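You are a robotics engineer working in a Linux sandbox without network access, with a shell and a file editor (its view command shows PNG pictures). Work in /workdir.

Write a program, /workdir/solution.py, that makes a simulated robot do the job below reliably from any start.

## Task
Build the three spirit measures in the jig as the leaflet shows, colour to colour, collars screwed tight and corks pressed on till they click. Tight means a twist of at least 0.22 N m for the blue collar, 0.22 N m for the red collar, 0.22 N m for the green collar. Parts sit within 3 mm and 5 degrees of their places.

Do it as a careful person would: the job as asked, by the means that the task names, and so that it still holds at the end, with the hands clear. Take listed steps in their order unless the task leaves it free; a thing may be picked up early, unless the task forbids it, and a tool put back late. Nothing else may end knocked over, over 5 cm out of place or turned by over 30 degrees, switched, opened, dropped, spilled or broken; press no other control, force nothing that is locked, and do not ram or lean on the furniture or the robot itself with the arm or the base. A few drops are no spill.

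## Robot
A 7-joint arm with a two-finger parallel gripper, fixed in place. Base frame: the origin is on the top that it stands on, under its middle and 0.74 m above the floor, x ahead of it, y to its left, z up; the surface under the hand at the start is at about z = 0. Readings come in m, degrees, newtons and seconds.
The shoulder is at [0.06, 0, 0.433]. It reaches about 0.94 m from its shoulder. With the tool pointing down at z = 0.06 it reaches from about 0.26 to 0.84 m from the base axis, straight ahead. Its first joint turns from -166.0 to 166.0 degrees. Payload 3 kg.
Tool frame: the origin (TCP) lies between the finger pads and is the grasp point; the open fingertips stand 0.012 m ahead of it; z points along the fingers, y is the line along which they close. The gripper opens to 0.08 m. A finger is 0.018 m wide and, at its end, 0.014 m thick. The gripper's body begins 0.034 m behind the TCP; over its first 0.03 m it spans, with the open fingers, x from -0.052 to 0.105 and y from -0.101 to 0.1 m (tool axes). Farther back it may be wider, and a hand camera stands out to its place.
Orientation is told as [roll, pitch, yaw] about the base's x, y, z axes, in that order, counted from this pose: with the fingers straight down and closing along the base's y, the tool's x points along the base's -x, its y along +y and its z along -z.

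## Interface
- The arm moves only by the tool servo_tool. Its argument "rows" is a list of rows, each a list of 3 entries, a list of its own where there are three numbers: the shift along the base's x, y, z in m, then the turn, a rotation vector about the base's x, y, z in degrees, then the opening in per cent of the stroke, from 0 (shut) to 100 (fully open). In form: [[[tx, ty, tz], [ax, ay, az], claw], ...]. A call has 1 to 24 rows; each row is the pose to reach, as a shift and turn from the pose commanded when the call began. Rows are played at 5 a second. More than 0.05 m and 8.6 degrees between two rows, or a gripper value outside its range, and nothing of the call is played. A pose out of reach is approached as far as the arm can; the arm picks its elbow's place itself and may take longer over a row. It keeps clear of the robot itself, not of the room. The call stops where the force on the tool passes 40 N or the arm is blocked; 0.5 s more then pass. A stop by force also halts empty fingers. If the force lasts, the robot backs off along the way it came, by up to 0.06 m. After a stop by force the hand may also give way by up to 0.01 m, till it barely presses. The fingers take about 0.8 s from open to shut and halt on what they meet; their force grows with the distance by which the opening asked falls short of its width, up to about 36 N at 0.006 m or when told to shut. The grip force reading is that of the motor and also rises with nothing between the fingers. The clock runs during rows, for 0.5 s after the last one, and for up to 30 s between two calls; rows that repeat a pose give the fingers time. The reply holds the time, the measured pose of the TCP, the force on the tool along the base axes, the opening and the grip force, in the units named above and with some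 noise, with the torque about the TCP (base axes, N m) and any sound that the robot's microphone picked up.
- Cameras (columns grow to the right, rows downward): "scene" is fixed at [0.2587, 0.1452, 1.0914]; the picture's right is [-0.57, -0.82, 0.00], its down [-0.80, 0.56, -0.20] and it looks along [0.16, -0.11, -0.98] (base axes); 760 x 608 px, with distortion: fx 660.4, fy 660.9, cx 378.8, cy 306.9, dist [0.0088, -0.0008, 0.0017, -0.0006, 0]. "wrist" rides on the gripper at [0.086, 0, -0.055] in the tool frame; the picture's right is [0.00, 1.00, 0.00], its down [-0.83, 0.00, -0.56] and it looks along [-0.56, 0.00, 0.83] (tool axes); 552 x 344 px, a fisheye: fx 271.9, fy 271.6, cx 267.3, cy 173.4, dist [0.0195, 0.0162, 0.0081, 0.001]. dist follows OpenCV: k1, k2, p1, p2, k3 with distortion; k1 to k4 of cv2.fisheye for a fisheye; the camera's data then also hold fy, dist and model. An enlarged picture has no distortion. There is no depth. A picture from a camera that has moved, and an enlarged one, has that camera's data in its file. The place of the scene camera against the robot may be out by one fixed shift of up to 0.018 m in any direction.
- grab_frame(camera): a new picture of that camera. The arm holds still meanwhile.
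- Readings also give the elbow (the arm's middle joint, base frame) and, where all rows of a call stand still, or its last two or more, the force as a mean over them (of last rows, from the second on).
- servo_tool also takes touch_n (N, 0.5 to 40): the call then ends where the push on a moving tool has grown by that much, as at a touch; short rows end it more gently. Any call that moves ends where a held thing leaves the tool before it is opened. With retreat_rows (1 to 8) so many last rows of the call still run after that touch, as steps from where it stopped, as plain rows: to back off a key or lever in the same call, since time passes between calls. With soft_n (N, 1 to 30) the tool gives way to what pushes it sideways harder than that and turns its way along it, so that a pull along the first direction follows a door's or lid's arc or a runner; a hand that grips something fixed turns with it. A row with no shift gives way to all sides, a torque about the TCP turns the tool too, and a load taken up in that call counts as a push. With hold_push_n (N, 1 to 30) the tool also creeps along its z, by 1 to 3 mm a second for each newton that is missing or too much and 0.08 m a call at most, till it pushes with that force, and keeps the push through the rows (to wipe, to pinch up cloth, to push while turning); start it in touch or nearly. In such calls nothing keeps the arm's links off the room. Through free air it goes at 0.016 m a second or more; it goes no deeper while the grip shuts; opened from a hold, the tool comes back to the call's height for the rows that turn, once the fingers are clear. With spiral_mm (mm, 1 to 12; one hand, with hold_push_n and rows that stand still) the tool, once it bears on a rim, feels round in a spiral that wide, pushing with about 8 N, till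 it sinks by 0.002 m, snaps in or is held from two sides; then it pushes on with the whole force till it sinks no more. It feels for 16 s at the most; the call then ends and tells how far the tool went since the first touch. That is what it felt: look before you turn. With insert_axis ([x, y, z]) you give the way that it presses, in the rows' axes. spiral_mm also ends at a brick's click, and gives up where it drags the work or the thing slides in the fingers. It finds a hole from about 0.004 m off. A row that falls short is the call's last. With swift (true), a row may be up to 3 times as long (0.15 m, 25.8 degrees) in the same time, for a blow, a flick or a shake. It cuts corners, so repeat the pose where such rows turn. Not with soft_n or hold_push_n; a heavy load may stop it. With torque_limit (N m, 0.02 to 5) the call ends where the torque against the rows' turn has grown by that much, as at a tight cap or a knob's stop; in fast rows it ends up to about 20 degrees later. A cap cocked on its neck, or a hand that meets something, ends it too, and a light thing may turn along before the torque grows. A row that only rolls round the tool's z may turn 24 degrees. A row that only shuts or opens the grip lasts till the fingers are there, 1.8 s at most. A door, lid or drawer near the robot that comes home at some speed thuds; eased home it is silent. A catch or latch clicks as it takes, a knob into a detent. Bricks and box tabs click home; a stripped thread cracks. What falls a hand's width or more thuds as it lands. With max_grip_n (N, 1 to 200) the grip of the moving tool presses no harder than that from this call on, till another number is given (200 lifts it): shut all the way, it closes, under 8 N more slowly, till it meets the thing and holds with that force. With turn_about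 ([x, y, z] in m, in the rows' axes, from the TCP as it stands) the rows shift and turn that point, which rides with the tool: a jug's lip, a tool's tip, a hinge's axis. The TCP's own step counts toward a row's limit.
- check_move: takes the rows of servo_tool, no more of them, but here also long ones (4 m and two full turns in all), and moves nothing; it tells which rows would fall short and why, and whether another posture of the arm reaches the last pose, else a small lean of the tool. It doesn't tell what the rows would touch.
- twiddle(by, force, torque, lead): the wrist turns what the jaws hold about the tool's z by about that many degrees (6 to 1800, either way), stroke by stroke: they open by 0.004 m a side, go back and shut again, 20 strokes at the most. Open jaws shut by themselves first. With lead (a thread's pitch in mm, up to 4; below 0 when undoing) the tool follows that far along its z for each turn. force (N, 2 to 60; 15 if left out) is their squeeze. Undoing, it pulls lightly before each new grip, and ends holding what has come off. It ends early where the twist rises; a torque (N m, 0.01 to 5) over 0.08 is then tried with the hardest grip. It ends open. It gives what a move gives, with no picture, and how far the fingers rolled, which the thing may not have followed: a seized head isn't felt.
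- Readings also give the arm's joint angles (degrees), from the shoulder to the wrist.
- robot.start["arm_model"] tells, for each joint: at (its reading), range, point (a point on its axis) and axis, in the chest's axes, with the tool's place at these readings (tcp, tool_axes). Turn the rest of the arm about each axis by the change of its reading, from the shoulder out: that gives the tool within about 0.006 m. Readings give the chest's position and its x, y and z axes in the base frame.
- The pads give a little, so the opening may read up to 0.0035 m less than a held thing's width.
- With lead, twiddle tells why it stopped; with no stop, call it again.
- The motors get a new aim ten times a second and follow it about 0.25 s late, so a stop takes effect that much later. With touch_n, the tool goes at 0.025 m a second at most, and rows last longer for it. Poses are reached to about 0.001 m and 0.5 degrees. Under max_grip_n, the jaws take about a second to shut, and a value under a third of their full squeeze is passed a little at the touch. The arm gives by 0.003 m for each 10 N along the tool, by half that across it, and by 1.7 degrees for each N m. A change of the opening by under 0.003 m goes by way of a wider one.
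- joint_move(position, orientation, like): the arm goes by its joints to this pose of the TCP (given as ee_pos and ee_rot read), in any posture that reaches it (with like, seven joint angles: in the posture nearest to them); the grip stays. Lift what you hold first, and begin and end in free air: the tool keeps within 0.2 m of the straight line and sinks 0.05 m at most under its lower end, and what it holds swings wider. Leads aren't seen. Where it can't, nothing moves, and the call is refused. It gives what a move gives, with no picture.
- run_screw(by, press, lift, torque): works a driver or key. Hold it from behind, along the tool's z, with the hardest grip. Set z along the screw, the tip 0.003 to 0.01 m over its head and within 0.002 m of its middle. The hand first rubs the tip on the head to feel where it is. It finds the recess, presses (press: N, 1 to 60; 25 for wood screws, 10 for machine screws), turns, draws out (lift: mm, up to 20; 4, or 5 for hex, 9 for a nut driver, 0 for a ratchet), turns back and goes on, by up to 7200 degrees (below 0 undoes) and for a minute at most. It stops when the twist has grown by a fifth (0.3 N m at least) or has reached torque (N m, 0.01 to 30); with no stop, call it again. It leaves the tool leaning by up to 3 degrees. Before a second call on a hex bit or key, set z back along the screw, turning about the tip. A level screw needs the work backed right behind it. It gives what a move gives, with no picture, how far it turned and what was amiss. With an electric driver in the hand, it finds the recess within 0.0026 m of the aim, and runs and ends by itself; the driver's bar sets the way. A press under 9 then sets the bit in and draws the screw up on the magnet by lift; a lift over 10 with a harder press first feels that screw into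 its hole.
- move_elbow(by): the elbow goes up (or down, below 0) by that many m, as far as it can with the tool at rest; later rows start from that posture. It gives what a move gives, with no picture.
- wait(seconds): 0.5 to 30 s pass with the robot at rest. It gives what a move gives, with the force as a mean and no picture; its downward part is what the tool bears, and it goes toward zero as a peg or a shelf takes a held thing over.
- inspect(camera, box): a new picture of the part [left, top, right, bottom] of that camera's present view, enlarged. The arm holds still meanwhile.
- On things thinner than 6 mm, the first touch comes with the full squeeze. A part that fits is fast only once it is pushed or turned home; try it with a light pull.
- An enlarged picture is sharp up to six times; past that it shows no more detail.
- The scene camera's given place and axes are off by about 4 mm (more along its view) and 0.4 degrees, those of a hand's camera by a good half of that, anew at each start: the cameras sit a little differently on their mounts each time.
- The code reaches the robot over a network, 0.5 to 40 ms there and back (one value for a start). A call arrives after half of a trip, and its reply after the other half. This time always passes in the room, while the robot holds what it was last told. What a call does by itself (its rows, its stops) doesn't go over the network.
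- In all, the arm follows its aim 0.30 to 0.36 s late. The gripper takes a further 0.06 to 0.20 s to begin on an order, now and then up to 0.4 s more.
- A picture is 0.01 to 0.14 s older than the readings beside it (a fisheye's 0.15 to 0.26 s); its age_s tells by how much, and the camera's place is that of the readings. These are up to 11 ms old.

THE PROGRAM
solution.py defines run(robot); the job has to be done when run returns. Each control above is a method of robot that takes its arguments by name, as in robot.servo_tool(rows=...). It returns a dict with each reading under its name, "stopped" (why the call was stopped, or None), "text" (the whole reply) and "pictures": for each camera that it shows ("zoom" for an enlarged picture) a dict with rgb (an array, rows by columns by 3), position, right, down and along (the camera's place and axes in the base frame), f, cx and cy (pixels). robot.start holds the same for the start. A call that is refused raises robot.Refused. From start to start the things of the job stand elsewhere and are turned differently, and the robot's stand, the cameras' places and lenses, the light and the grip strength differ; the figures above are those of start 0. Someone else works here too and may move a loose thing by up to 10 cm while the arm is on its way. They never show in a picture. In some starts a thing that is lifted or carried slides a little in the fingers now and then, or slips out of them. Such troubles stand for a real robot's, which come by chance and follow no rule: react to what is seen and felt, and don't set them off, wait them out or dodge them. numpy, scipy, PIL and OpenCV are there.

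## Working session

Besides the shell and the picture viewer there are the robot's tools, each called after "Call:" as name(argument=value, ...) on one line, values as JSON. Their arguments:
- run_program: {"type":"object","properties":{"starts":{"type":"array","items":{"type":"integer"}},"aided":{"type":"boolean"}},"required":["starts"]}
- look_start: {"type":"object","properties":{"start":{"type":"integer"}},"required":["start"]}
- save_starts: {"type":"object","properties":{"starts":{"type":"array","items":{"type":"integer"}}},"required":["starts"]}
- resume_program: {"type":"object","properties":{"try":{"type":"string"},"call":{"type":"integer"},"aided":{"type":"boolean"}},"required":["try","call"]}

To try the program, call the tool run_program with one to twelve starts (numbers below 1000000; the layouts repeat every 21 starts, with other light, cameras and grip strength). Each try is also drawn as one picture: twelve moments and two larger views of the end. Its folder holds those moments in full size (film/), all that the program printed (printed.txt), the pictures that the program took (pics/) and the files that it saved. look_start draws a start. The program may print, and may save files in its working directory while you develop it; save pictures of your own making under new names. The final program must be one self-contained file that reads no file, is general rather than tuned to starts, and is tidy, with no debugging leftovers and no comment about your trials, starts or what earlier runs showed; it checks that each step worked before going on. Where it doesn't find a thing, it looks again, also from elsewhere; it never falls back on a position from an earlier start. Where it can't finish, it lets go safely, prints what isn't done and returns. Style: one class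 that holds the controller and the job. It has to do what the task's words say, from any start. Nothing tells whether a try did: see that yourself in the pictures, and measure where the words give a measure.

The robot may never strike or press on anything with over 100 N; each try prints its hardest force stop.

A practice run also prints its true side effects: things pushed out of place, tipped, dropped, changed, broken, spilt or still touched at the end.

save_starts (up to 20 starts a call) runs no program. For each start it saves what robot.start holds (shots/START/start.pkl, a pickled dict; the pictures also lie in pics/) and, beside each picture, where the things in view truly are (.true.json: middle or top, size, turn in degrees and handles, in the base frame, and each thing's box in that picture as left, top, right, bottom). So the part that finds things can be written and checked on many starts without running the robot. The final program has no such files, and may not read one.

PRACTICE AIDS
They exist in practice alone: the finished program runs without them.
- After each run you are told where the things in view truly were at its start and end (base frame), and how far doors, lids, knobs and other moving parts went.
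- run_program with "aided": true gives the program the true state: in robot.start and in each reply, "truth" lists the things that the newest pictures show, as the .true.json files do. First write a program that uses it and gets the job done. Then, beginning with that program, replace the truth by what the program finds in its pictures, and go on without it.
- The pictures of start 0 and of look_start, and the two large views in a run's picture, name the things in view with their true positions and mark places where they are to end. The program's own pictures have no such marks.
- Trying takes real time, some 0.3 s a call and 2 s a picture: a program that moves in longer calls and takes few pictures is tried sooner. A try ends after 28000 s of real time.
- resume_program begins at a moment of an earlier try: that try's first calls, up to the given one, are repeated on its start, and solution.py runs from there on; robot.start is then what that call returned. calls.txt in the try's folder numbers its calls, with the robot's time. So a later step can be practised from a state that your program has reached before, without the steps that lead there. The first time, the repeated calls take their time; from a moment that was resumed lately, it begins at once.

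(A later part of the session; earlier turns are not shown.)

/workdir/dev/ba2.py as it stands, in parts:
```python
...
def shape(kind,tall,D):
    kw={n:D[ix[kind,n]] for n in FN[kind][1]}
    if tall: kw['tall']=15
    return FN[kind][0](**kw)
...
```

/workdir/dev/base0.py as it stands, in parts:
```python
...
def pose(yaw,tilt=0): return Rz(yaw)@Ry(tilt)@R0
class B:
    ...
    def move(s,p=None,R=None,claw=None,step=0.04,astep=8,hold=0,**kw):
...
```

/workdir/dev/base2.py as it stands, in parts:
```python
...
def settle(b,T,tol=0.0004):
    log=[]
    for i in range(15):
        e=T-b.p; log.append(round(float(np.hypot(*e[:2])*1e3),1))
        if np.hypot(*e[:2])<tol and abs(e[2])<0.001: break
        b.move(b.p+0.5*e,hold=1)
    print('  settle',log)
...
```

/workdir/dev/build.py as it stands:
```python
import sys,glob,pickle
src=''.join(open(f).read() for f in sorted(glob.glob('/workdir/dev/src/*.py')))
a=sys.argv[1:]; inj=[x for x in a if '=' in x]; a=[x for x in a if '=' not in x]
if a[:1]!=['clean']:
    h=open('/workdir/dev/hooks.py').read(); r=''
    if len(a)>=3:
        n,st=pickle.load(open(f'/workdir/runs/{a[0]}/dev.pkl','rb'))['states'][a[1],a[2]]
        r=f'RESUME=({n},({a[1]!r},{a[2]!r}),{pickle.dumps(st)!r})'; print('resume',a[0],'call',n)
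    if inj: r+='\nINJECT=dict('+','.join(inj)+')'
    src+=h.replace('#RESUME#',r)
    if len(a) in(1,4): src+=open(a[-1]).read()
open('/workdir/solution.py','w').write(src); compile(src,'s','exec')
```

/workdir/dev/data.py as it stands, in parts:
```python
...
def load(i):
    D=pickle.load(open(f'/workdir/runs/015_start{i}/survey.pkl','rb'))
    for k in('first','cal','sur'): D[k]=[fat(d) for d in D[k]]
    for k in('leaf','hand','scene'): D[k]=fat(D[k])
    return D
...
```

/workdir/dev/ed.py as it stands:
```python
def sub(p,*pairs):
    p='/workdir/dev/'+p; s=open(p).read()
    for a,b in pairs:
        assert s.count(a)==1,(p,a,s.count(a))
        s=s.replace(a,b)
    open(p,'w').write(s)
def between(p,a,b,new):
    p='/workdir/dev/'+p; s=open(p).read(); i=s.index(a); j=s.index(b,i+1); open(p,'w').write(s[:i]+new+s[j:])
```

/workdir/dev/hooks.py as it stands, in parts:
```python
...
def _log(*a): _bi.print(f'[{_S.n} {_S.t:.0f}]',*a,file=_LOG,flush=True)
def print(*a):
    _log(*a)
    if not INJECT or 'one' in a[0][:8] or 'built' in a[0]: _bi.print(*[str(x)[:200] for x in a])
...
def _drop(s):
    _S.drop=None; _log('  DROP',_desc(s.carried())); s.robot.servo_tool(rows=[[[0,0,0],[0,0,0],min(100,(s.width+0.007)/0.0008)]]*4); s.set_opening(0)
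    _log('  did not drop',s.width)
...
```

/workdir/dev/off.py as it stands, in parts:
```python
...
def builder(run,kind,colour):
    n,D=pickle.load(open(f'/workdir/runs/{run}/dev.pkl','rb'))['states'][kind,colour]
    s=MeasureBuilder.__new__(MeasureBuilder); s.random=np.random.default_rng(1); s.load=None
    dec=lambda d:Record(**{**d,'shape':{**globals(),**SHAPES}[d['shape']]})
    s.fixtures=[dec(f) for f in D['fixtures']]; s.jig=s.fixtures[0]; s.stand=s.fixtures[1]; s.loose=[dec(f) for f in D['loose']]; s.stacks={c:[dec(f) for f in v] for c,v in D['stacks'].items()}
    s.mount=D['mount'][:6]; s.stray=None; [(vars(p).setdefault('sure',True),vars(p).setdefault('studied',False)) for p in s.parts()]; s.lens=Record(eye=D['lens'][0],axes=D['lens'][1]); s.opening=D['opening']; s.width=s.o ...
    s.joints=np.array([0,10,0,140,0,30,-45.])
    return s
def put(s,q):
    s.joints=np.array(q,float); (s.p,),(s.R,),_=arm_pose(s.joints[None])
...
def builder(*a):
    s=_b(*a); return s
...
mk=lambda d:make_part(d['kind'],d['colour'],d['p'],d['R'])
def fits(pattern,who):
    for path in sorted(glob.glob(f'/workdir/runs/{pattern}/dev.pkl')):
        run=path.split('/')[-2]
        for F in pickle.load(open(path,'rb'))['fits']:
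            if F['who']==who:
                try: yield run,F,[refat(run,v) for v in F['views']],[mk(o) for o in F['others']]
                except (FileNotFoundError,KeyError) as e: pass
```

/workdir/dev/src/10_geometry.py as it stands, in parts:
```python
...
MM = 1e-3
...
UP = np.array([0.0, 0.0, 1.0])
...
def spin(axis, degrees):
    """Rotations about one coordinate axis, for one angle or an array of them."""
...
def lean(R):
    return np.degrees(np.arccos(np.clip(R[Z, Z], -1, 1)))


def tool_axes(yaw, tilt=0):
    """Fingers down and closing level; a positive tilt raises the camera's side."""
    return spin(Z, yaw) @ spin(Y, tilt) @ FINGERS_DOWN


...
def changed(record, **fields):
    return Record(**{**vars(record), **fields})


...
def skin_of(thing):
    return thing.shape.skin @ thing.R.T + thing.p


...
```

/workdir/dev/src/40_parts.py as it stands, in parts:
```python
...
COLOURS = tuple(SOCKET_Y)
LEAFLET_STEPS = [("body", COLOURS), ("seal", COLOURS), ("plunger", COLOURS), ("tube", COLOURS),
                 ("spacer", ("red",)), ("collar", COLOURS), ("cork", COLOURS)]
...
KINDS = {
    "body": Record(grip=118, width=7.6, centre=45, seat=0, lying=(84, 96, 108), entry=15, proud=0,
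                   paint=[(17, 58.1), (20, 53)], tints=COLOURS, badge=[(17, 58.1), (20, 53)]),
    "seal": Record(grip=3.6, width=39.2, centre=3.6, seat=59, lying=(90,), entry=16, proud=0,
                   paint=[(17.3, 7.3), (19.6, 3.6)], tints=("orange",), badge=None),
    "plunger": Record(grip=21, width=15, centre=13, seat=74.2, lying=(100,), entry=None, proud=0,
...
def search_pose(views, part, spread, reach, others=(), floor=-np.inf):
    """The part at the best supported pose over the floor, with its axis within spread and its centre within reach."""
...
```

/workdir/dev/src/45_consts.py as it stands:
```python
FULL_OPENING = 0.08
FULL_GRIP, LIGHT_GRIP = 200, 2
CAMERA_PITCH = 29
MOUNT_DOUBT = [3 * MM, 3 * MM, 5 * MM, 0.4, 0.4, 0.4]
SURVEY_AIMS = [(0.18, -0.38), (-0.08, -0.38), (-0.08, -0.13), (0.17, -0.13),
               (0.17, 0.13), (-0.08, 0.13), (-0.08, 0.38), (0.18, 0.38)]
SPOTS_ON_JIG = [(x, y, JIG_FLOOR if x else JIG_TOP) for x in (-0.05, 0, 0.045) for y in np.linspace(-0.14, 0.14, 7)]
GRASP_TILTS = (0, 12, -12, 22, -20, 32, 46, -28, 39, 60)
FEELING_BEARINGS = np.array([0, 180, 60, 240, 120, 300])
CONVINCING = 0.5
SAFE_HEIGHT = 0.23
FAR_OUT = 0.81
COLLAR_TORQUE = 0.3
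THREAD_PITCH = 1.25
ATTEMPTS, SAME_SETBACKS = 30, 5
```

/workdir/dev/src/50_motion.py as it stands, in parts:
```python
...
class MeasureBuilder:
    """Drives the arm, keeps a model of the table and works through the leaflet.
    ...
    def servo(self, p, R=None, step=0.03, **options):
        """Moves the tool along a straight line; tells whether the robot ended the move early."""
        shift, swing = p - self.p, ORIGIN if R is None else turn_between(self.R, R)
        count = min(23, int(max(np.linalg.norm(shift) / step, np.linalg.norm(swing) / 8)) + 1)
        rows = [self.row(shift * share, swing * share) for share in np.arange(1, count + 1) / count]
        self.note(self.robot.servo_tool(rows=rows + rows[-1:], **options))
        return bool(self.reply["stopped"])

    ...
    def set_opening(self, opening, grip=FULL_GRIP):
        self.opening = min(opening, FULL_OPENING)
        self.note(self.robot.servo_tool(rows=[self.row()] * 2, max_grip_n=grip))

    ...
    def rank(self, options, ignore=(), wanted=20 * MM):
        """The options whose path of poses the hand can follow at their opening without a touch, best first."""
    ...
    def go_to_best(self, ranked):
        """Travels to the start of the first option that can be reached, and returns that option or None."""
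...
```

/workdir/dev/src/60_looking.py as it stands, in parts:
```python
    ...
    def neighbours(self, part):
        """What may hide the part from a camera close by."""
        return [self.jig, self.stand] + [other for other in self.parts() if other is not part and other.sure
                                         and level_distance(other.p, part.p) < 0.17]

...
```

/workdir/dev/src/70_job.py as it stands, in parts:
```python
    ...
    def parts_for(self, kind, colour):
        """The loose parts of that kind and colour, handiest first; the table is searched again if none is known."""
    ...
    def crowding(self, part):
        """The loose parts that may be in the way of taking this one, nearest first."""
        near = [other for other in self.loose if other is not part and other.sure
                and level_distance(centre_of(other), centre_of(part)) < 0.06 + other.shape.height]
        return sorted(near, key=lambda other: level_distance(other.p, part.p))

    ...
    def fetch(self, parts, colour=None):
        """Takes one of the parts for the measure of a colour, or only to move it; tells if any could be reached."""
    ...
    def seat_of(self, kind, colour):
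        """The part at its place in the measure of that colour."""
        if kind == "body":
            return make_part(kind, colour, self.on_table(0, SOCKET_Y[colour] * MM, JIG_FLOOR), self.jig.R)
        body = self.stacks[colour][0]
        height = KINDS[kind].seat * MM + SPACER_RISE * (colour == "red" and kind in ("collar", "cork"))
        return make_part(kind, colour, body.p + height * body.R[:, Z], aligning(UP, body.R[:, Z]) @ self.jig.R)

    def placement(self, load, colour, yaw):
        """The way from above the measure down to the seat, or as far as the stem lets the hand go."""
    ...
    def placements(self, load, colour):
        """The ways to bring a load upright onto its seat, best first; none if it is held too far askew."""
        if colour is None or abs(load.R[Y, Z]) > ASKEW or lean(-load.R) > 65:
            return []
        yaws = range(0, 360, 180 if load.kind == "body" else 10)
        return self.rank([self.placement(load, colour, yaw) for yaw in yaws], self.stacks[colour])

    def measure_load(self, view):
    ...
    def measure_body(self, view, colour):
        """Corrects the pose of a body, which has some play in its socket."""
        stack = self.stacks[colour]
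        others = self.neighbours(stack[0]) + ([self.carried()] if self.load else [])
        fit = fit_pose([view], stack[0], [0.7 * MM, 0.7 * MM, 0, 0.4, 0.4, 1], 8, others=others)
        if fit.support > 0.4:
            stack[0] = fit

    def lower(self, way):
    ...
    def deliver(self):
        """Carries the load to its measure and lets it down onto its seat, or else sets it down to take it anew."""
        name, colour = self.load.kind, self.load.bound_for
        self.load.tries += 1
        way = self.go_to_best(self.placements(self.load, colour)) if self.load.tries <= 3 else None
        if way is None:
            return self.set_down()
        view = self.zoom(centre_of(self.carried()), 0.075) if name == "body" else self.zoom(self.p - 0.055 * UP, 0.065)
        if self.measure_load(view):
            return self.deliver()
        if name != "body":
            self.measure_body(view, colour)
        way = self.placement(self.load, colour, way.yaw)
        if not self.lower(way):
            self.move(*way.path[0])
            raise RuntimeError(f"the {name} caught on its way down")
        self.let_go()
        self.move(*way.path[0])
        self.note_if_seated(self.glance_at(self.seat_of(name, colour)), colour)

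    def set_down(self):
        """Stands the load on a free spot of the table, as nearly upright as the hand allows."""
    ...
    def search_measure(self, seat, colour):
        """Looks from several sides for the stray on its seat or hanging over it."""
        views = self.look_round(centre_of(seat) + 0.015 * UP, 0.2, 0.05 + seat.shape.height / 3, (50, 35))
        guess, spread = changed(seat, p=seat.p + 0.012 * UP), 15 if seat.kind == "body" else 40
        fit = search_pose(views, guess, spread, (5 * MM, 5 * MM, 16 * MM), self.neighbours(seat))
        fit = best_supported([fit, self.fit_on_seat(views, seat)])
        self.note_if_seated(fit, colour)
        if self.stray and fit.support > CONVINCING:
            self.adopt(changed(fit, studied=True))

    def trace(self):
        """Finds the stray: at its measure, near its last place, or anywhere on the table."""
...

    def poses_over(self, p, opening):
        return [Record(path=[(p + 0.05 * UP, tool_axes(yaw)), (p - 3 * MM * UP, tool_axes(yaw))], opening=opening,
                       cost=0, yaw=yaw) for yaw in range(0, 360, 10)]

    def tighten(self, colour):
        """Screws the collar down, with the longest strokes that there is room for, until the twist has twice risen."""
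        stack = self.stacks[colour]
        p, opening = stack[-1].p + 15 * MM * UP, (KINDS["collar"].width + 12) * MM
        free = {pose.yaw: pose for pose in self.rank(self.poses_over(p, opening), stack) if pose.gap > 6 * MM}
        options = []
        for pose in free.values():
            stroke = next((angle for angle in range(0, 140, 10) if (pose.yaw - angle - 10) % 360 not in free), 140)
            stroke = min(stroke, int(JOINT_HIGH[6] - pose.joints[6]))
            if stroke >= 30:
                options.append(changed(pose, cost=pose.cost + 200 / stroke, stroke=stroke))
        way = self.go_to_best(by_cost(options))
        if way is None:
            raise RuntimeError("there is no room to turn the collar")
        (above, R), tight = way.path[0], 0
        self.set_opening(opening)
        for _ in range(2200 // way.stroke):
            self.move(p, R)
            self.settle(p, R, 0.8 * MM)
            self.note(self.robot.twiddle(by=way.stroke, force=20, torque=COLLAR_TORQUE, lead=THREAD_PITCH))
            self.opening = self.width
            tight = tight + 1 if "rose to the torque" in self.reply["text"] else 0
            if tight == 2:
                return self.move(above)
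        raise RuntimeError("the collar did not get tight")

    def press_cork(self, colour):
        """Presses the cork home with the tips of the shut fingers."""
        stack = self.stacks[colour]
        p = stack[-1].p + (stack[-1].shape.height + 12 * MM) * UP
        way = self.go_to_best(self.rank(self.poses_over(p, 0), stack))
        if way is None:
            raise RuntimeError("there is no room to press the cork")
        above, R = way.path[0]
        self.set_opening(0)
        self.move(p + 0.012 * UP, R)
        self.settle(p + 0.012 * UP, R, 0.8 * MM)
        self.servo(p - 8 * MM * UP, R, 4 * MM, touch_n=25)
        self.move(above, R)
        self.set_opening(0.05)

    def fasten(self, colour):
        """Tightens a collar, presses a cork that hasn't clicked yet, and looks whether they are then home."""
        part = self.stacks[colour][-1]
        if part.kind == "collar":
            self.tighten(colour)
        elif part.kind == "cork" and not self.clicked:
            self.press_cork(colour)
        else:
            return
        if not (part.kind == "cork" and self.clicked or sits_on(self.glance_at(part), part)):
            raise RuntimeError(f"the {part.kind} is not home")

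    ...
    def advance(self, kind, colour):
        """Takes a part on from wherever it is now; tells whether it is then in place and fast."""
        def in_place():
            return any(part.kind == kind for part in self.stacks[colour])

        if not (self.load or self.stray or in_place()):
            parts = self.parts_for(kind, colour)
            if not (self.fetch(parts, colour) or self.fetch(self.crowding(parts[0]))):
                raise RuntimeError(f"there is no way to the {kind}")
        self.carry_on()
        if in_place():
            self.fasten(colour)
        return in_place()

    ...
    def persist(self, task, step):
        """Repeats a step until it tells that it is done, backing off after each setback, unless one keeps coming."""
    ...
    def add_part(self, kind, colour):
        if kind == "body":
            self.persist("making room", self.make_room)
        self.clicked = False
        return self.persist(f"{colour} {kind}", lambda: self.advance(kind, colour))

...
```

```bash
cd /workdir/runs; grep -h "measure_body" 03[0-8]*/log.txt | awk '{print $NF}' | sort -n | awk '{a[NR]=$1} END{print NR; for(i=1;i<=15;i++) printf "%s ", a[i]; print ""; print a[int(NR/10)], a[int(NR/2)]}'; grep -l "measure_body.*sup 0.[0-4]" 03*/log.txt; cd ../dev; cat ed.py lg.sh; ./lg.sh 038_start5 "green seal" 190 | head -60
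```

```text
155
0.22 0.22 0.30 0.30 0.32 0.38 0.38 0.61 0.61 0.62 0.62 0.62 0.63 0.65 0.67 
0.67 0.76
037_start2/log.txt
037_start5/log.txt
037_start6/log.txt
037_start8/log.txt
038_start5/log.txt
def sub(p,*pairs):
    p='/workdir/dev/'+p; s=open(p).read()
    for a,b in pairs:
        assert s.count(a)==1,(p,a,s.count(a))
        s=s.replace(a,b)
    open(p,'w').write(s)
def between(p,a,b,new):
    p='/workdir/dev/'+p; s=open(p).read(); i=s.index(a); j=s.index(b,i+1); open(p,'w').write(s[:i]+new+s[j:])
#!/bin/bash
# lg.sh run "colour kind"
awk -v a="===== $2" 'index($0,a){f=1;print;next} f&&/=====/{exit} f' /workdir/runs/$1/log.txt | grep -v "\] like\|REFUSED\| at \[\|search_pose\|recognise " | sed -e 's/servo_tool STOP stopped in row/STOP/; s/fall 0 //; s/  */ /g; s/\[ /[/g' | cut -c1-${3:-150}
[287 598] ===== green seal call 287
[287 598] -- attempt 1 call 287
[290 611] way fetch 380 cost 7.6 gap 9 tilt 46 [7 62 6 79 45 61 46]
[293 614] fit020 sight_part seal p [686.5 246.8 0. ] d [0. 0.1 0. ] rot [0. 0. 0.] sup 0.96
[296 622] carry n 18 zmax 0.20 0.2s
[314 641] way deliver 8 cost 0.8 gap 33 tilt 46 [-21 5 -12 157 27 62 10]
[316 642] fit021 measure_load seal p [-13.1 0.1 12.1] d [-0. 0.1 -0.1] rot [-0.1 -0.4 -0. ] sup 0.97
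[316 642] fit022 measure_body body p [296.6 -77.3 8. ] d [-0.3 -0.1 0. ] rot [-0. -0.1 0. ] sup 0.79
[316 642] OFFSET [0.0019 0.0004 0. ] 0.018190958208459403
[317 647] DROP seal [298, -77, 90] lean 0
[319 651] green seal: the seal is not in the fingers
[322 654] -- attempt 2 call 322
[336 677] fit023 search_measure seal p [296.6 -77.6 74.6] d [0. -0.3 -4.4] rot [-0.4 24.7 -0.9] sup 0.59
[336 677] fit024 fit_on_seat seal p [297. -77.4 66.5] d [0.5 -0.1 -0.5] rot [1.2 -0.1 0. ] sup 0.43
[336 677] -- attempt 3 call 336
[340 696] way fetch 15 cost 20.6 gap 10 tilt 60 [-11 18 -15 143 16 80 1]
[345 707] carry n 5 zmax 0.19 0.1s
[350 712] way deliver 8 cost 0.4 gap 32 tilt 41 [-5 4 -25 160 28 57 10]
[352 714] fit025 measure_load seal p [-8.2 0.1 5.7] d [1. 0.1 -1.2] rot [0.1 -1.7 0. ] sup 0.53
[352 714] fit026 measure_load seal p [-9.3 -0.6 6.1] d [-0.1 -0.6 -0.8] rot [9.9 -2.5 8.2] sup 0.97
[352 714] carry n 4 zmax 0.19 0.1s
[355 718] way deliver 5 cost 0.3 gap 17 tilt 46 [-26 5 -7 158 29 60 -8]
[357 720] fit027 measure_load seal p [-9.2 -0.6 6.1] d [0.1 -0. -0. ] rot [0.1 0.1 0. ] sup 0.97
[357 720] fit028 measure_body body p [296.6 -77.4 8. ] d [-0. -0.1 0. ] rot [0. -0. -0.] sup 0.30
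[361 729] let go seal [297, -77, 69] lean 0 force [0.0, -0.3, -0.2] w 0.0375
[366 734] fit029 glance_at seal p [296.9 -77.2 68. ] d [0.3 0.1 1. ] rot [-0. 0.8 0. ] sup 0.12
[378 757] fit030 search_measure seal p [291. -81.5 96.4] d [-5.6 -4.2 17.4] rot [-32.5 0.2 -0.5] sup 0.14
[378 757] fit031 fit_on_seat seal p [296.7 -77.3 66.8] d [0.2 0. -0.2] rot [-1.6 1.3 -0. ] sup 0.16
[389 783] candidates 3 ['seal'] 27 ['seal [295, -78, 26] lean 0 -0.10', 'seal [403, -49, 28] lean 90 -0.27', 'seal [375, -79, 28] lean 90 -0.29', 'seal [408, -134, 20] lean 90 -0.32'] lowest
[414 847] candidates 8 ['seal'] 49 ['seal [301, -71, 26] lean 0 0.28', 'seal [642, 300, 20] lean 90 0.06', 'seal [289, -84, 42] lean 90 -0.06', 'seal [287, 95, 20] lean 90 -0.12'] lowest [-0
[427 900] fit032 study seal p [295.8 -76. 21.5] d [-5.3 -4.9 -0.5] rot [-3.8 -8.7 0.2] sup 0.37
[427 900] green seal: the seal was not found again
[430 916] servo_tool SHORT ['out of reach, approached as far as the arm can: row 2 (row 2: joint 5 at its end (1 is at the shoulder); short by 0.006 m and 0.0 degrees)'] [-48.7, 1.7, 41.2, 1
[430 916] -- attempt 4 call 430
[444 940] fit033 search_measure seal p [293. -79.3 95.6] d [-3.6 -2. 16.6] rot [-34.2 -0.1 -0.5] sup 0.16
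[444 940] fit034 fit_on_seat seal p [296.8 -77.1 66.3] d [0.2 0.2 -0.7] rot [0.3 1.6 -0. ] sup 0.17
[455 963] candidates 3 ['seal'] 29 ['seal [297, -75, 26] lean 0 0.33', 'seal [211, 136, 20] lean 90 -0.29', 'seal [305, -101, 28] lean 90 -0.30', 'seal [337, 42, 28] lean 90 -0.34'] lowest [
[479 1021] candidates 8 ['seal'] 55 ['seal [341, 41, 28] lean 90 -0.08', 'seal [341, 42, 28] lean 90 -0.11', 'seal [317, -560, 20] lean 90 -0.13', 'seal [296, -79, 26] lean 0 -0.16'] lowest 
[479 1021] green seal: the seal was not found again
[481 1053] -- attempt 5 call 481
[499 1086] fit035 search_measure seal p [298.2 -75.3 65.9] d [1.7 2. -13.1] rot [-17.7 22.3 -0.2] sup 0.19
[499 1086] fit036 fit_on_seat seal p [296.6 -77.3 66.7] d [0. 0. -0.3] rot [-0.3 0. 0. ] sup 0.19
[511 1109] candidates 3 ['seal'] 31 ['seal [295, -75, 26] lean 0 0.31', 'seal [307, -97, 28] lean 90 -0.23', 'seal [62, -123, 20] lean 90 -0.24', 'seal [337, 42, 28] lean 90 -0.32'] lowest [
[535 1168] candidates 8 ['seal'] 54 ['seal [336, 41, 28] lean 90 -0.06', 'seal [333, 39, 28] lean 90 -0.09', 'seal [452, 126, 28] lean 90 -0.16', 'seal [316, -560, 20] lean 90 -0.17'] lowest
[535 1168] green seal: the seal was not found again
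[537 1200] -- attempt 6 call 537
[550 1223] fit037 search_measure seal p [301.1 -78.5 67.9] d [4.5 -1.2 -11.1] rot [13.6 0.4 -0.1] sup 0.20
[550 1223] fit038 fit_on_seat seal p [296.6 -77.2 66.2] d [0. 0.1 -0.8] rot [-0.8 -1.4 0. ] sup 0.26
[561 1250] candidates 3 ['seal'] 29 ['seal [293, -75, 26] lean 0 -0.04', 'seal [514, -157, 20] lean 90 -0.22', 'seal [332, 37, 28] lean 90 -0.26', 'seal [416, -206, 4] lean 0 -0.26'] lowest 
[586 1316] candidates 8 ['seal'] 49 ['seal [298, -74, 26] lean 0 0.28', 'seal [289, -87, 42] lean 90 0.01', 'seal [643, 301, 20] lean 90 -0.05', 'seal [284, 97, 20] lean 90 -0.14'] lowest [-
[599 1369] fit039 study seal p [296.4 -77. 22.8] d [-1.9 -3.1 0.8] rot [0.3 -0.3 38.9] sup 0.84
[599 1369] -- attempt 7 call 599
[599 1369] no way fetch 0
[603 1407] way fetch 397 cost 8.3 gap 9 tilt 46 [18 51 10 101 115 21 31]
[606 1410] fit040 sight_part seal p [643.7 307.9 0. ] d [0.1 0.1 0. ] rot [0. 0. 0.] sup 0.95
[609 1418] carry n 17 zmax 0.26 1.0s
[626 1438] way deliver 8 cost 0.8 gap 33 tilt 46 [-23 5 -10 157 27 62 10]
[628 1439] fit041 measure_load seal p [-10.9 -0. 11.5] d [0.9 -0. -0.6] rot [0.2 -0.3 0. ] sup 0.96
[628 1439] fit042 measure_body body p [296.6 -77.4 8. ] d [-0. -0.1 0. ] rot [-0. -0. -0.] sup 0.38
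[633 1450] let go seal [296, -77, 68] lean 0 force [-0.2, 0.1, -0.8] w 0.0373
```

```bash
cd /workdir/runs; for s in 2 5 6 8; do echo == $s; grep -B14 -m1 "measure_body.*sup 0.[0-4]" 037_start$s/log.txt | grep -v "\] like\|carry\|search_pose" | sed 's/  */ /g' | cut -c1-150; done
```

```text
== 2
[329 690] red seal: the seal was not made out in the fingers
[330 690] at [0.265 0.307 0.2 ] 0.037
[331 693] -- attempt 4 call 331
[333 697] way deliver 18 cost 0.8 gap 38 tilt 56 fall 5 [ 75 26 -8 126 -17 82 -14]
[335 698] fit028 measure_load seal p [-2.6 0. 9.8] d [ 0.2 0. -0. ] rot [0. 0.3 0. ] sup 0.32
[335 698] fit029 measure_load seal p [-3.3 -0.1 9.1] d [-0.5 -0.1 -0.7] rot [ 0.8 -8.3 1.2] sup 0.41
[337 703] way deliver 19 cost 0.1 gap 23 tilt 64 fall 0 [ 72 31 -5 120 -18 91 -14]
[339 704] fit030 measure_load seal p [-3.5 -0.1 9.2] d [-0.2 0. 0.1] rot [-0. 0.1 -0. ] sup 0.40
[339 704] fit031 measure_load seal p [-3.6 -0.1 9.3] d [-0.3 0. 0.1] rot [-0.2 -0. -0.4] sup 0.40
[339 704] fit032 measure_body body p [264.9 300.4 8. ] d [-0. 0.4 0. ] rot [-0.2 -0. 0. ] sup 0.22
== 5
[451 1005] fit033 measure_load seal p [-11.5 0. 12.3] d [ 0.4 0. -0.3] rot [-0.1 -0.3 -0. ] sup 0.96
[451 1005] fit034 measure_body body p [297.2 -77.8 8. ] d [0.3 0.2 0. ] rot [0.1 0.1 0.4] sup 0.77
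[451 1005] OFFSET [ 0.0012 -0.0013 0. ] 0.02470649877816217
[452 1010] DROP seal [298, -80, 96] lean 0
[454 1014] did not drop 0.0064
[455 1015] servo_tool STOP stopped in row 2: touch None [0.2986, -0.0806, 0.1089] [0.2, 0.1, 0.9] 0.0063
[456 1016] green seal: the seal caught on its way down
[457 1016] at [ 0.298 -0.078 0.195] 0.0063
[458 1018] -- attempt 2 call 458
[460 1020] way deliver 8 cost 0.1 gap 33 tilt 46 fall 0 [-20 6 -12 156 27 62 10]
[462 1021] fit035 measure_load seal p [-10.3 -0. 13.2] d [ 1.2 -0. 0.9] rot [-0. -0.1 -0. ] sup 0.59
[462 1021] fit036 measure_load seal p [-11.1 0.1 13. ] d [0.4 0.1 0.7] rot [-0.1 0. -0.1] sup 0.76
[462 1021] fit037 measure_body body p [297. -77.4 8. ] d [-0.2 0.5 0. ] rot [-0.2 -0. 0. ] sup 0.38
== 6
[662 1706] way fetch 46 cost 10.8 gap 5 tilt 28 fall 0 [111 48 -44 141 24 16 94]
[667 1715] no way deliver 0
[685 1736] way set_down 98 cost 2.3 gap 14 tilt 42 fall 0 [107 52 -14 99 -26 59 -35]
[686 1740] servo_tool STOP stopped in row 4: touch None [0.1057, 0.5607, 0.0198] [0.4, 0.2, 1.2] 0.0371
[686 1740] let go seal [111, 558, 18] lean 23 force [0.4, 0.2, 1.2] w 0.0371
[699 1758] candidates 3 ['seal'] 4 ['seal [106, 560, 4] lean 0 0.94', 'seal [86, 427, 4] lean 0 -0.11', 'seal [273, 604, 20] lean 90 -0.28', 'seal [20
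[708 1777] fit035 study seal p [107. 560.2 1. ] d [ 0.9 -0.2 1. ] rot [ 0.6 -0.1 -46.2] sup 0.69
[708 1777] -- attempt 9 call 708
[711 1804] way fetch 395 cost 7.5 gap 10 tilt 46 fall 0 [76 62 5 76 10 86 16]
[729 1827] way deliver 14 cost 0.6 gap 45 tilt 47 fall 0 [ 48 11 -2 144 -3 71 -2]
[731 1828] fit036 measure_load seal p [-12.3 0.1 12.6] d [-0.6 0.1 0.7] rot [0.1 0.6 0. ] sup 0.97
[731 1828] fit037 measure_body body p [266. 200.1 8. ] d [ 0.2 -0.1 0. ] rot [ 0. 0.1 -0.2] sup 0.22
== 8
[210 457] did not drop 0.007
[222 470] servo_tool STOP stopped in row 2: touch None [0.2653, 0.2989, 0.1011] [-0.3, 1.7, -0.3] 0.007
[225 473] servo_tool STOP stopped in row 3: touch None [0.2658, 0.2997, 0.0991] [-0.2, 0.5, 0.1] 0.007
[227 475] servo_tool STOP stopped in row 3: touch None [0.265, 0.299, 0.0995] [-0.7, 0.4, 0.5] 0.007
[229 477] servo_tool STOP stopped in row 3: touch None [0.2645, 0.3004, 0.0993] [0.9, -0.4, -0.2] 0.007
[231 479] servo_tool STOP stopped in row 3: touch None [0.265, 0.2993, 0.0993] [0.4, 0.2, 0.8] 0.007
[234 482] servo_tool STOP stopped in row 3: touch None [0.2644, 0.2997, 0.0991] [-0.3, 0.4, 1.3] 0.007
[236 485] servo_tool STOP stopped in row 3: touch None [0.2655, 0.2995, 0.0991] [0.6, 1.5, 1.0] 0.007
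[237 486] red seal: the seal caught on its way down
[238 486] at [0.265 0.298 0.209] 0.007
[239 487] -- attempt 2 call 239
[241 490] way deliver 16 cost 0.1 gap 39 tilt 46 fall 0 [ 47 19 5 131 7 75 7]
[243 492] fit019 measure_load seal p [-11.2 -0. 12.2] d [0.7 0. 0.7] rot [0. 0.9 0. ] sup 0.68
[243 492] fit020 measure_body body p [265.2 299.7 8. ] d [0.2 0. 0. ] rot [-0.1 0.1 0.1] sup 0.30
```

```bash
cd /workdir/dev; cp -r src src_v2b; cat > /tmp/e.py <<'EOF'
import sys; sys.path.insert(0,'/workdir/dev')
from ed import *
J='src/70_job.py'
sub(J,
('''        fit = search_pose(views, guess, spread, (5 * MM, 5 * MM, 16 * MM), self.neighbours(seat))
''','''        play = max(seat.shape.profile[:, 0].min() - 2 * MM, 5 * MM)
        fit = search_pose(views, guess, spread, (play, play, 16 * MM), self.neighbours(seat))
'''),
('''        return self.rank([self.placement(load, colour, yaw) for yaw in yaws], self.stacks[colour])
''','''        ways = [self.placement(load, colour, yaw) for yaw in yaws]
        return self.rank([way for way in ways if load.kind != "seal" or way.fall < SEAL_FALL], self.stacks[colour])
'''),
('''        """Corrects the pose of a body, which has some play in its socket."""
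''','''        """Corrects the pose of a body, which has some play in its socket; tells whether it is there."""
'''),
('''        if fit.support > 0.4:
            stack[0] = fit
''','''        if fit.support > 0.42:
            stack[0] = fit
        return stack[0] is fit
'''),
('''        if name != "body":
            self.measure_body(view, colour)
''','''        if name != "body" and not self.measure_body(view, colour):
            return self.retrace(colour)
'''),
('''            parts = self.parts_for(kind, colour)
            if not (self.fetch(parts, colour) or self.fetch(self.crowding(parts[0]))):
                raise RuntimeError(f"there is no way to the {kind}")
''','''            due = [name for name, colours in LEAFLET_STEPS if colour in colours][len(self.stacks[colour])]
            parts = self.parts_for(due, colour)
            if not (self.fetch(parts, colour) or self.fetch(self.crowding(parts[0]))):
                raise RuntimeError(f"there is no way to the {due}")
'''),
('''        p, opening = stack[-1].p + 15 * MM * UP, (KINDS["collar"].width + 12) * MM
        free = {pose.yaw: pose for pose in self.rank(self.poses_over(p, opening), stack) if pose.gap > 6 * MM}
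''','''        p = stack[-1].p + 15 * MM * UP
        free = {pose.yaw: pose for pose in self.holds_on(stack, p) if pose.gap > 6 * MM}
'''),
('''        (above, R), tight = way.path[0], 0
        self.set_opening(opening)
''','''        (above, R), tight = way.path[0], 0
        self.set_opening(way.opening)
'''),
)
between(J,'    def poses_over(','    def tighten(','''    def retrace(self, colour):
        """Sets the load aside to look for the last part of a measure that doesn't stand as it should."""
        self.set_down()
        self.trace()
        self.stray = changed(self.stacks[colour].pop(), bound_for=colour)

    def holds_on(self, stack, p):
        """The ways straight down to a point of the top part of a stack, with the fingers round it; best first."""
        above = np.r_[p[:Z], max(skin_of(part)[:, Z].max() for part in stack) + 0.026]
        opening = (KINDS[stack[-1].kind].width + 12) * MM
        return self.rank([Record(path=[(above, tool_axes(yaw)), (p - 3 * MM * UP, tool_axes(yaw))], opening=opening,
                                 cost=0, yaw=yaw) for yaw in range(0, 360, 10)], stack)

''')
between(J,'    def press_cork(','    def fasten(','''    def press_cork(self, colour):
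        """Takes hold of the cork again and presses it home."""
        stack = self.stacks[colour]
        p = stack[-1].p + 26 * MM * UP
        way = self.go_to_best(self.holds_on(stack, p))
        if way is None:
            raise RuntimeError("there is no room to press the cork")
        above, R = way.path[0]
        self.set_opening(way.opening)
        self.move(p + 2 * MM * UP, R)
        self.settle(p + 2 * MM * UP, R, 0.8 * MM)
        self.set_opening(0)
        self.servo(p - 10 * MM * UP, R, 4 * MM, touch_n=25)
        self.set_opening(way.opening)
        self.move(above, R)

''')
sub('src/45_consts.py',('FAR_OUT = 0.81\n','FAR_OUT = 0.81\nSEAL_FALL = 10 * MM\n'))
EOF
python /tmp/e.py; cat off.py; grep -n '"cork"\|"seal"\|"tube"\|"spacer"\|profile' src/10_geometry.py src/30_vision.py
```

```text
from data import *
np.set_printoptions(precision=3,suppress=True,linewidth=200)
def builder(run,kind,colour):
    n,D=pickle.load(open(f'/workdir/runs/{run}/dev.pkl','rb'))['states'][kind,colour]
    s=MeasureBuilder.__new__(MeasureBuilder); s.random=np.random.default_rng(1); s.load=None
    dec=lambda d:Record(**{**d,'shape':{**globals(),**SHAPES}[d['shape']]})
    s.fixtures=[dec(f) for f in D['fixtures']]; s.jig=s.fixtures[0]; s.stand=s.fixtures[1]; s.loose=[dec(f) for f in D['loose']]; s.stacks={c:[dec(f) for f in v] for c,v in D['stacks'].items()}
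    s.mount=D['mount'][:6]; s.stray=None; [(vars(p).setdefault('sure',True),vars(p).setdefault('studied',False)) for p in s.parts()]; s.lens=Record(eye=D['lens'][0],axes=D['lens'][1]); s.opening=D['opening']; s.width=s.opening
    s.joints=np.array([0,10,0,140,0,30,-45.])
    return s
def put(s,q):
    s.joints=np.array(q,float); (s.p,),(s.R,),_=arm_pose(s.joints[None])
_b=builder
def builder(*a):
    s=_b(*a); return s
from PIL import Image
def refat(run,v):
    rgb=cv2.imdecode(np.frombuffer(v['jpg'],np.uint8),1); return fat({**v,'rgb':rgb})
mk=lambda d:make_part(d['kind'],d['colour'],d['p'],d['R'])
def fits(pattern,who):
    for path in sorted(glob.glob(f'/workdir/runs/{pattern}/dev.pkl')):
        run=path.split('/')[-2]
        for F in pickle.load(open(path,'rb'))['fits']:
            if F['who']==who:
                try: yield run,F,[refat(run,v) for v in F['views']],[mk(o) for o in F['others']]
                except (FileNotFoundError,KeyError) as e: pass
src/10_geometry.py:129:def make_shape(profile=None, boxes=(), marks=(), clear=False, edged=True):
src/10_geometry.py:130:    """A solid: a (radius, height) profile turned about z, boxes, and lines printed on it."""
src/10_geometry.py:131:    shape = Record(profile=None, boxes=[np.array(box, float) * MM for box in boxes], clear=clear)
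src/10_geometry.py:135:    if profile is not None:
src/10_geometry.py:136:        shape.profile = np.array(profile, float) * MM
src/10_geometry.py:137:        shape.radius, shape.height = shape.profile.max(axis=0)
src/10_geometry.py:139:        cv2.fillPoly(section, [np.round(np.array(profile) * 10 + 10).astype(np.int32)], 1)
src/10_geometry.py:141:        for start, end in zip(shape.profile[1:-1], shape.profile[2:]):
src/10_geometry.py:148:    profile = [(0, 0), (15, 0), (15, 8.7), (11.4, 8.7), (11.4, 40), (20, 48.6), (20, 58.1), (14.5, 58.1),
src/10_geometry.py:150:    return make_shape(profile, [[(15, -3.8, 0), (43.8, 3.8, 6.9)], [(-43.8, -3.8, 0), (-15, 3.8, 6.9)]])
src/10_geometry.py:210:    "seal": make_shape([(15.05, 0), (19.6, 0), (19.6, 7.3), (15.05, 7.3)]),
src/10_geometry.py:212:    "tube": make_shape([(15.15, 0), (18, 0), (18, 44), (15.15, 44)], clear=True),
src/10_geometry.py:213:    "spacer": make_shape([(11, 0), (13, 0), (14.85, 2), (14.85, 6), (18, 6), (18, 21), (11, 21)]),
src/10_geometry.py:215:    "cork": make_shape([(4.4, 0), (12.5, 0), (12.5, 8), (10.5, 8), (9.2, 30), (4.4, 30)]),
src/10_geometry.py:218:BODY_WITHOUT_BAR = make_shape(SHAPES["body"].profile / MM)
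src/30_vision.py:73:    if shape.profile is not None and not shape.clear:
src/30_vision.py:96:    if shape.profile is not None:
src/30_vision.py:98:        for (r0, z0), (r1, z1) in zip(shape.profile, np.roll(shape.profile, -1, axis=0)):
```

```bash
cd /workdir/dev; cat data.py | head -20; cat > t28.py <<'EOF'
from off import *
import time
for pat in ('038_start2','038_start8','038_start6'):
    n=0
    for run,F,views,others in fits(pat,'search_measure'):
        g=mk(F['init']); play=max(g.shape.profile[:,0].min()-2*MM,5*MM); t=time.time()
        f=search_pose(views,g,40,(play,play,16*MM),others)
        print(run,F['k'],g.kind,'old %.2f'%F['fit']['support'],np.round((F['fit']['p']-g.p)*1e3,1),'%.0f'%lean(F['fit']['R']),'new %.2f'%f.support,np.round((f.p-g.p)*1e3,1),'%.0f'%lean(f.R),'%.1fs'%(time.time()-t))
        n+=1
        if n>4: break
for run in sorted(glob.glob('/workdir/runs/03[3-6]*/dev.pkl')):
    run=run.split('/')[-2]
    try: b=builder(run,'cork','green')
    except KeyError: continue
    put(b,[0,10,0,140,0,30,-45.]); b.stacks['green'].append(b.seat_of('cork','green'))
    out=[]
    for c in COLOURS:
        st=b.stacks[c]; w=b.holds_on(st,st[-1].p+26*MM*UP); out.append((st[-1].kind,len(w),round(max([x.gap for x in w],default=0)*1e3)))
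    print(run,np.round(b.jig.p[:2],3),out)
EOF
python t28.py
```

```text
import sys,glob,pickle,os,time,json
src=''.join(open(f).read() for f in sorted(glob.glob('/workdir/dev/src/*.py')))
exec(compile(src,'all','exec'))
from util import save,tile
def fat(d):
    if d is None: return None
    v=make_view(dict(rgb=d['rgb'],position=d['eye'],right=d['axes'][:,0],down=d['axes'][:,1],along=d['axes'][:,2],f=d['focal'][0],fy=d['focal'][1],cx=d['centre'][0],cy=d['centre'][1],model=d['model'],dist=d['dist']),d['hand']); return v
def load(i):
    D=pickle.load(open(f'/workdir/runs/015_start{i}/survey.pkl','rb'))
    for k in('first','cal','sur'): D[k]=[fat(d) for d in D[k]]
    for k in('leaf','hand','scene'): D[k]=fat(D[k])
    return D
def draw(view,thing,spacing=1.2*MM,im=None,others=(),col=(255,255,0)):
    _,uv,n=edges_in_view(view,thing,spacing,others)
    if im is None: im=view.rgb.astype(np.uint8).copy()
    for u in uv: cv2.circle(im,tuple(np.round(u).astype(int)),0,col,-1)
    return im
CAM_EYE=np.array([.086,0,-.055]); a_=np.radians(34.1); CAM_AXES=np.array([[0,1,0],[-np.cos(a_),0,-np.sin(a_)],[-np.sin(a_),0,np.cos(a_)]]).T
def retool(v):
    p,R,_=v.hand; return changed(v,eye=p+R@CAM_EYE,axes=R@CAM_AXES)
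038_start2 12 seal old 0.32 [1.4 4.3 1.4] 8 new 0.71 [-1.5  8.4  0.8] 17 4.0s
038_start2 14 seal old 0.32 [1.2 4.1 1.6] 8 new 0.75 [-1.5  8.4  0.7] 17 3.8s
038_start2 16 seal old 0.32 [0.9 4.8 1.3] 6 new 0.80 [-1.5  8.4  0.8] 17 3.9s
038_start2 19 seal old 0.35 [-1.4  3.9  4.6] 18 new 0.67 [-1.2  8.6  0.8] 16 3.8s
038_start2 23 seal old 0.31 [-1.2  3.1 12.1] 40 new 0.68 [-1.5  8.4  0.7] 17 3.9s
038_start8 14 seal old 0.53 [ 0.9  5.1 -2.6] 27 new 0.83 [ 1.4  5.4 -1.6] 31 4.7s
038_start8 22 seal old 0.38 [-1.5 -4.1 -4. ] 25 new 0.75 [ 0.1 -5.5 -2.1] 32 4.1s
038_start8 24 seal old 0.32 [ 2.3 -2.3  0.6] 38 new 0.73 [ 0.2 -5.4 -1.9] 33 4.0s
038_start8 27 seal old 0.31 [-1.7 -3.8 -2.6] 25 new 0.39 [-0.3 -5.4 -1.6] 30 3.8s
038_start8 30 seal old 0.36 [ 2.  -2.   0.9] 36 new 0.77 [ 0.2 -5.7 -1.8] 32 4.1s
038_start6 14 seal old 0.45 [ 0.4 -1.  -2.9] 30 new 0.47 [ 0.2 -1.  -3. ] 30 3.4s
038_start6 19 seal old 0.73 [-0.2 -0.8 -3.6] 20 new 0.74 [-0.2 -0.8 -3.6] 20 3.9s
038_start6 37 tube old 0.55 [ -3.2  -0.7 -11.8] 3 new 0.54 [ -3.8  -0.9 -12.2] 4 4.8s
038_start6 42 tube old 0.56 [ -3.5  -0.8 -11.2] 4 new 0.57 [ -3.6  -0.8 -11.3] 4 4.3s
038_start6 47 spacer old 0.87 [ -2.   -0.7 -11.8] 1 new 0.87 [ -2.   -0.6 -11.8] 1 3.8s
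036_start21 [0.399 0.025] [('cork', 36, 41), ('cork', 36, 60), ('cork', 36, 42)]
036_start22 [0.265 0.3  ] [('cork', 36, 44), ('cork', 36, 59), ('cork', 36, 43)]
036_start27 [0.265 0.2  ] [('cork', 36, 44), ('cork', 36, 61), ('cork', 36, 44)]
036_start30 [0.265 0.4  ] [('cork', 36, 44), ('cork', 36, 61), ('cork', 36, 44)]
```

```bash
cd /workdir/dev; cat > exp9.py <<'EOF'


def EXPERIMENT(b):
    b.persist('stock',b.take_stock)
    g=np.random.default_rng(_S.seed); done=set(); low=MeasureBuilder.lower
    def lower(s,way):
        k=s.load.kind; key=(k,s.load.bound_for)
        if key not in done and k in('seal','cork') and s.load.bound_for=='red':
            done.add(key); (above,R)=way.path[0]; kind=KINDS[k]
            if k=='cork':
                s.servo(way.seated+9*MM*UP,R,touch_n=3); return True
            off=spin(Z,g.uniform(0,360))[:,X]*g.uniform(1.5,3)*MM; h=max((kind.entry+g.uniform(2,10))*MM,way.fall)
            _log('  OFFSET',off.round(4),h); s.servo(way.seated+h*UP+off,R,touch_n=3); _drop(s)
        return low(s,way)
    MeasureBuilder.lower=lower
    for kind,colours in LEAFLET_STEPS:
        for colour in colours:
            if colour=='red' or (colour=='green' and kind in('body','seal')):
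                if (kind,colour)==('seal','green'):
                    body=b.stacks['green'].pop(); part=changed(body,studied=True); b.loose.append(part); _log('  STEAL')
                    try: b.fetch([part]); b.set_down(); b.loose.append(changed(b.stray,sure=False)); b.stray=None
                    except RuntimeError as e: _log('steal failed',e); b.stray=None
                    b.stacks['green'].append(body)
                if not b.add_part(kind,colour): _bi.print('FAILED',kind,colour); b.persist('letting go',b.clear_hand)
    b.persist('letting go',b.clear_hand)
EOF
python build.py exp9.py x=1
```

```text
(no output)
```

Call:
run_program(starts=[2,5,6,8])

```text
start 2: the program ran to its end; ended at 1017 s after 546 calls; force stops 0; side effects: none; picture: runs/039_start2/film.png
truly, at the start (base frame, m): blue valve body middle [0.556, 0.557, 0.075], turned -84.0 degrees; seal ring middle [0.404, 0.255, 0.004], turned -97.0 degrees; plunger middle [0.334, 0.408, 0.013], turned 42.0 degrees; sight tube middle [0.47, 0.304, 0.022], turned 156.0 degrees; red valve body middle [0.378, 0.667, 0.082], turned 180.0 degrees; seal ring middle [0.578, 0.645, 0.004], turned -175.0 degrees; plunger middle [0.224, 0.621, 0.013], turned 135.0 degrees; sight tube middle [0.33, -0.228, 0.022], turned 24.0 degrees; spacer ring middle [0.338, 0.332, 0.011], turned -71.0 degrees; green valve body middle [0.39, 0.564, 0.075], turned -50.0 degrees; seal ring middle [0.394, 0.48, 0.004], turned 19.0 degrees; plunger middle [0.155, 0.658, 0.013], turned -11.0 degrees; sight tube middle [0.47, 0.11, 0.022], turned -19.0 degrees; blue collar middle [0.299, -0.045, 0.007], turned 139.0 degrees; blue cork middle [0.29, 0.114, 0.015], turned 108.0 degrees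; red collar middle [0.436, 0.021, 0.007], turned 71.0 degrees
truly, at the end (base frame, m): blue valve body middle [0.556, 0.557, 0.075], turned -84.0 degrees; seal ring middle [0.265, 0.3, 0.071], turned -6.0 degrees; plunger middle [0.265, 0.299, 0.095], turned 1.0 degrees; sight tube middle [0.265, 0.3, 0.097], turned -169.0 degrees; red valve body middle [0.265, 0.3, 0.09], turned 89.0 degrees; seal ring middle [0.578, 0.645, 0.004], turned -175.0 degrees; plunger middle [0.224, 0.621, 0.013], turned 135.0 degrees; sight tube middle [0.33, -0.228, 0.022], turned 24.0 degrees; spacer ring middle [0.265, 0.3, 0.123], turned 30.0 degrees; green valve body middle [0.264, 0.205, 0.083], turned -90.0 degrees; seal ring middle [0.264, 0.205, 0.071], turned 10.0 degrees; plunger middle [0.155, 0.658, 0.013], turned -11.0 degrees; sight tube middle [0.47, 0.11, 0.022], turned -19.0 degrees; blue collar middle [0.299, -0.045, 0.007], turned 139.0 degrees; blue cork middle [0.29, 0.114, 0.015], turned 108.0 degrees; red collar middle [0.265, 0.3, 0.141], turned 121.0 degrees
real 1067 s cpu 155

start 5: the program ran to its end; ended at 1585 s after 848 calls; force stops 0; side effects: none; picture: runs/039_start5/film.png
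truly, at the start (base frame, m): blue valve body middle [0.572, 0.043, 0.075], turned 139.0 degrees; seal ring middle [0.596, -0.069, 0.004], turned -111.0 degrees; plunger middle [0.508, 0.174, 0.013], turned -64.0 degrees; sight tube middle [0.08, -0.41, 0.022], turned 12.0 degrees; red valve body middle [0.781, 0.02, 0.082], turned -130.0 degrees; seal ring middle [0.686, 0.247, 0.004], turned 131.0 degrees; plunger middle [0.459, -0.053, 0.013], turned -54.0 degrees; sight tube middle [0.185, -0.204, 0.022], turned 63.0 degrees; spacer ring middle [0.413, -0.117, 0.011], turned -98.0 degrees; green valve body middle [0.637, 0.152, 0.075], turned -101.0 degrees; seal ring middle [0.643, 0.308, 0.004], turned -40.0 degrees; plunger middle [0.566, 0.199, 0.013], turned -167.0 degrees; sight tube middle [0.276, -0.311, 0.022], turned 173.0 degrees; blue collar middle [0.129, -0.266, 0.007], turned 9.0 degrees; blue cork middle [0.417, -0.206, 0.015], turned 52.0 degrees; red collar middle [0.264, 0.104, 0.007], turned 34.0 degrees
truly, at the end (base frame, m): blue valve body middle [0.572, 0.043, 0.075], turned 139.0 degrees; seal ring middle [0.365, -0.012, 0.071], turned -74.0 degrees; plunger middle [0.508, 0.174, 0.013], turned -64.0 degrees; sight tube middle [0.08, -0.41, 0.022], turned 12.0 degrees; red valve body middle [0.365, -0.011, 0.09], turned 46.0 degrees; seal ring middle [0.297, -0.077, 0.071], turned -74.0 degrees; plunger middle [0.364, -0.011, 0.095], turned -14.0 degrees; sight tube middle [0.365, -0.011, 0.097], turned 155.0 degrees; spacer ring middle [0.364, -0.012, 0.123], turned -73.0 degrees; green valve body middle [0.297, -0.078, 0.083], turned 46.0 degrees; seal ring middle [0.643, 0.308, 0.004], turned -40.0 degrees; plunger middle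 [0.566, 0.199, 0.013], turned -167.0 degrees; blue collar middle [0.129, -0.266, 0.007], turned 9.0 degrees; blue cork middle [0.417, -0.206, 0.015], turned 52.0 degrees; red collar middle [0.365, -0.011, 0.141], turned 39.0 degrees; red cork middle [0.365, -0.011, 0.164], turned -150.0 degrees
real 2136 s cpu 951

start 6: the program ran to its end; ended at 1278 s after 741 calls; force stops 0; side effects: none; picture: runs/039_start6/film.png
truly, at the start (base frame, m): blue valve body middle [0.269, 0.575, 0.075], turned -33.0 degrees; seal ring middle [0.407, 0.166, 0.004], turned 135.0 degrees; plunger middle [0.499, 0.598, 0.013], turned -117.0 degrees; sight tube middle [0.465, -0.119, 0.022], turned -24.0 degrees; red valve body middle [0.448, 0.474, 0.082], turned 66.0 degrees; seal ring middle [0.079, 0.425, 0.004], turned 164.0 degrees; plunger middle [0.151, 0.255, 0.013], turned -25.0 degrees; sight tube middle [0.319, -0.004, 0.022], turned -89.0 degrees; spacer ring middle [0.386, 0.061, 0.011], turned -51.0 degrees; green valve body middle [0.049, 0.334, 0.075], turned -111.0 degrees; seal ring middle [0.314, 0.408, 0.004], turned 18.0 degrees; plunger middle [0.204, 0.459, 0.013], turned 174.0 degrees; sight tube middle [0.344, -0.08, 0.022], turned -25.0 degrees; blue collar middle [0.242, -0.043, 0.007], turned -63.0 degrees; blue cork middle [0.373, 0.282, 0.015], turned -167.0 degrees; red collar middle [0.32, -0.184, 0.007], turned 175.0 degrees
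truly, at the end (base frame, m): blue valve body middle [0.269, 0.575, 0.075], turned -33.0 degrees; seal ring middle [0.266, 0.201, 0.071], turned 104.0 degrees; plunger middle [0.499, 0.598, 0.013], turned -117.0 degrees; sight tube middle [0.465, -0.119, 0.022], turned -24.0 degrees; red valve body middle [0.266, 0.2, 0.09], turned 91.0 degrees; seal ring middle [0.079, 0.425, 0.004], turned 164.0 degrees; plunger middle [0.265, 0.2, 0.095], turned -68.0 degrees; sight tube middle [0.265, 0.2, 0.097], turned -30.0 degrees; spacer ring middle [0.266, 0.2, 0.123], turned -32.0 degrees; green valve body middle [0.265, 0.105, 0.083], turned 90.0 degrees; seal ring middle [0.265, 0.105, 0.071], turned 104.0 degrees; plunger middle [0.204, 0.459, 0.013], turned 174.0 degrees; sight tube middle [0.344, -0.08, 0.022], turned -25.0 degrees; blue collar middle [0.242, -0.043, 0.007], turned -63.0 degrees; blue cork middle [0.373, 0.282, 0.015], turned -167.0 degrees; red collar middle [0.266, 0.2, 0.141], turned 73.0 degrees
real 1280 s cpu 209

start 8: the program ran to its end; ended at 1101 s after 638 calls; force stops 0; side effects: none; picture: runs/039_start8/film.png
truly, at the start (base frame, m): blue valve body middle [0.227, 0.606, 0.075], turned 164.0 degrees; seal ring middle [0.349, 0.536, 0.004], turned 172.0 degrees; plunger middle [0.37, 0.417, 0.013], turned 129.0 degrees; sight tube middle [0.354, 0.222, 0.022], turned 90.0 degrees; red valve body middle [0.574, 0.598, 0.082], turned 131.0 degrees; seal ring middle [0.173, 0.741, 0.004], turned 10.0 degrees; plunger middle [0.141, 0.4, 0.013], turned -61.0 degrees; sight tube middle [0.156, 0.249, 0.022], turned -167.0 degrees; spacer ring middle [0.285, -0.189, 0.011], turned 27.0 degrees; green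 valve body middle [0.439, 0.78, 0.075], turned 96.0 degrees; seal ring middle [0.341, 0.614, 0.004], turned 150.0 degrees; plunger middle [0.351, 0.333, 0.013], turned 10.0 degrees; sight tube middle [0.556, 0.048, 0.022], turned -128.0 degrees; blue collar middle [0.333, 0.035, 0.007], turned 7.0 degrees; blue cork middle [0.398, 0.003, 0.015], turned -134.0 degrees; red collar middle [0.465, 0.134, 0.007], turned -14.0 degrees
truly, at the end (base frame, m): blue valve body middle [0.227, 0.606, 0.075], turned 164.0 degrees; seal ring middle [0.266, 0.299, 0.071], turned 167.0 degrees; plunger middle [0.37, 0.417, 0.013], turned 129.0 degrees; sight tube middle [0.354, 0.222, 0.022], turned 90.0 degrees; red valve body middle [0.265, 0.3, 0.09], turned 91.0 degrees; seal ring middle [0.173, 0.741, 0.004], turned 10.0 degrees; plunger middle [0.141, 0.4, 0.013], turned -61.0 degrees; sight tube middle [0.265, 0.3, 0.097], turned 131.0 degrees; spacer ring middle [0.265, 0.3, 0.123], turned 111.0 degrees; green valve body middle [0.266, 0.205, 0.083], turned 90.0 degrees; seal ring middle [0.265, 0.205, 0.071], turned -9.0 degrees; plunger middle [0.265, 0.3, 0.095], turned 60.0 degrees; sight tube middle [0.556, 0.048, 0.022], turned -128.0 degrees; blue collar middle [0.333, 0.035, 0.007], turned 7.0 degrees; blue cork middle [0.398, 0.003, 0.015], turned -134.0 degrees; red collar middle [0.265, 0.3, 0.141], turned 1.0 degrees
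real 1112 s cpu 159
```

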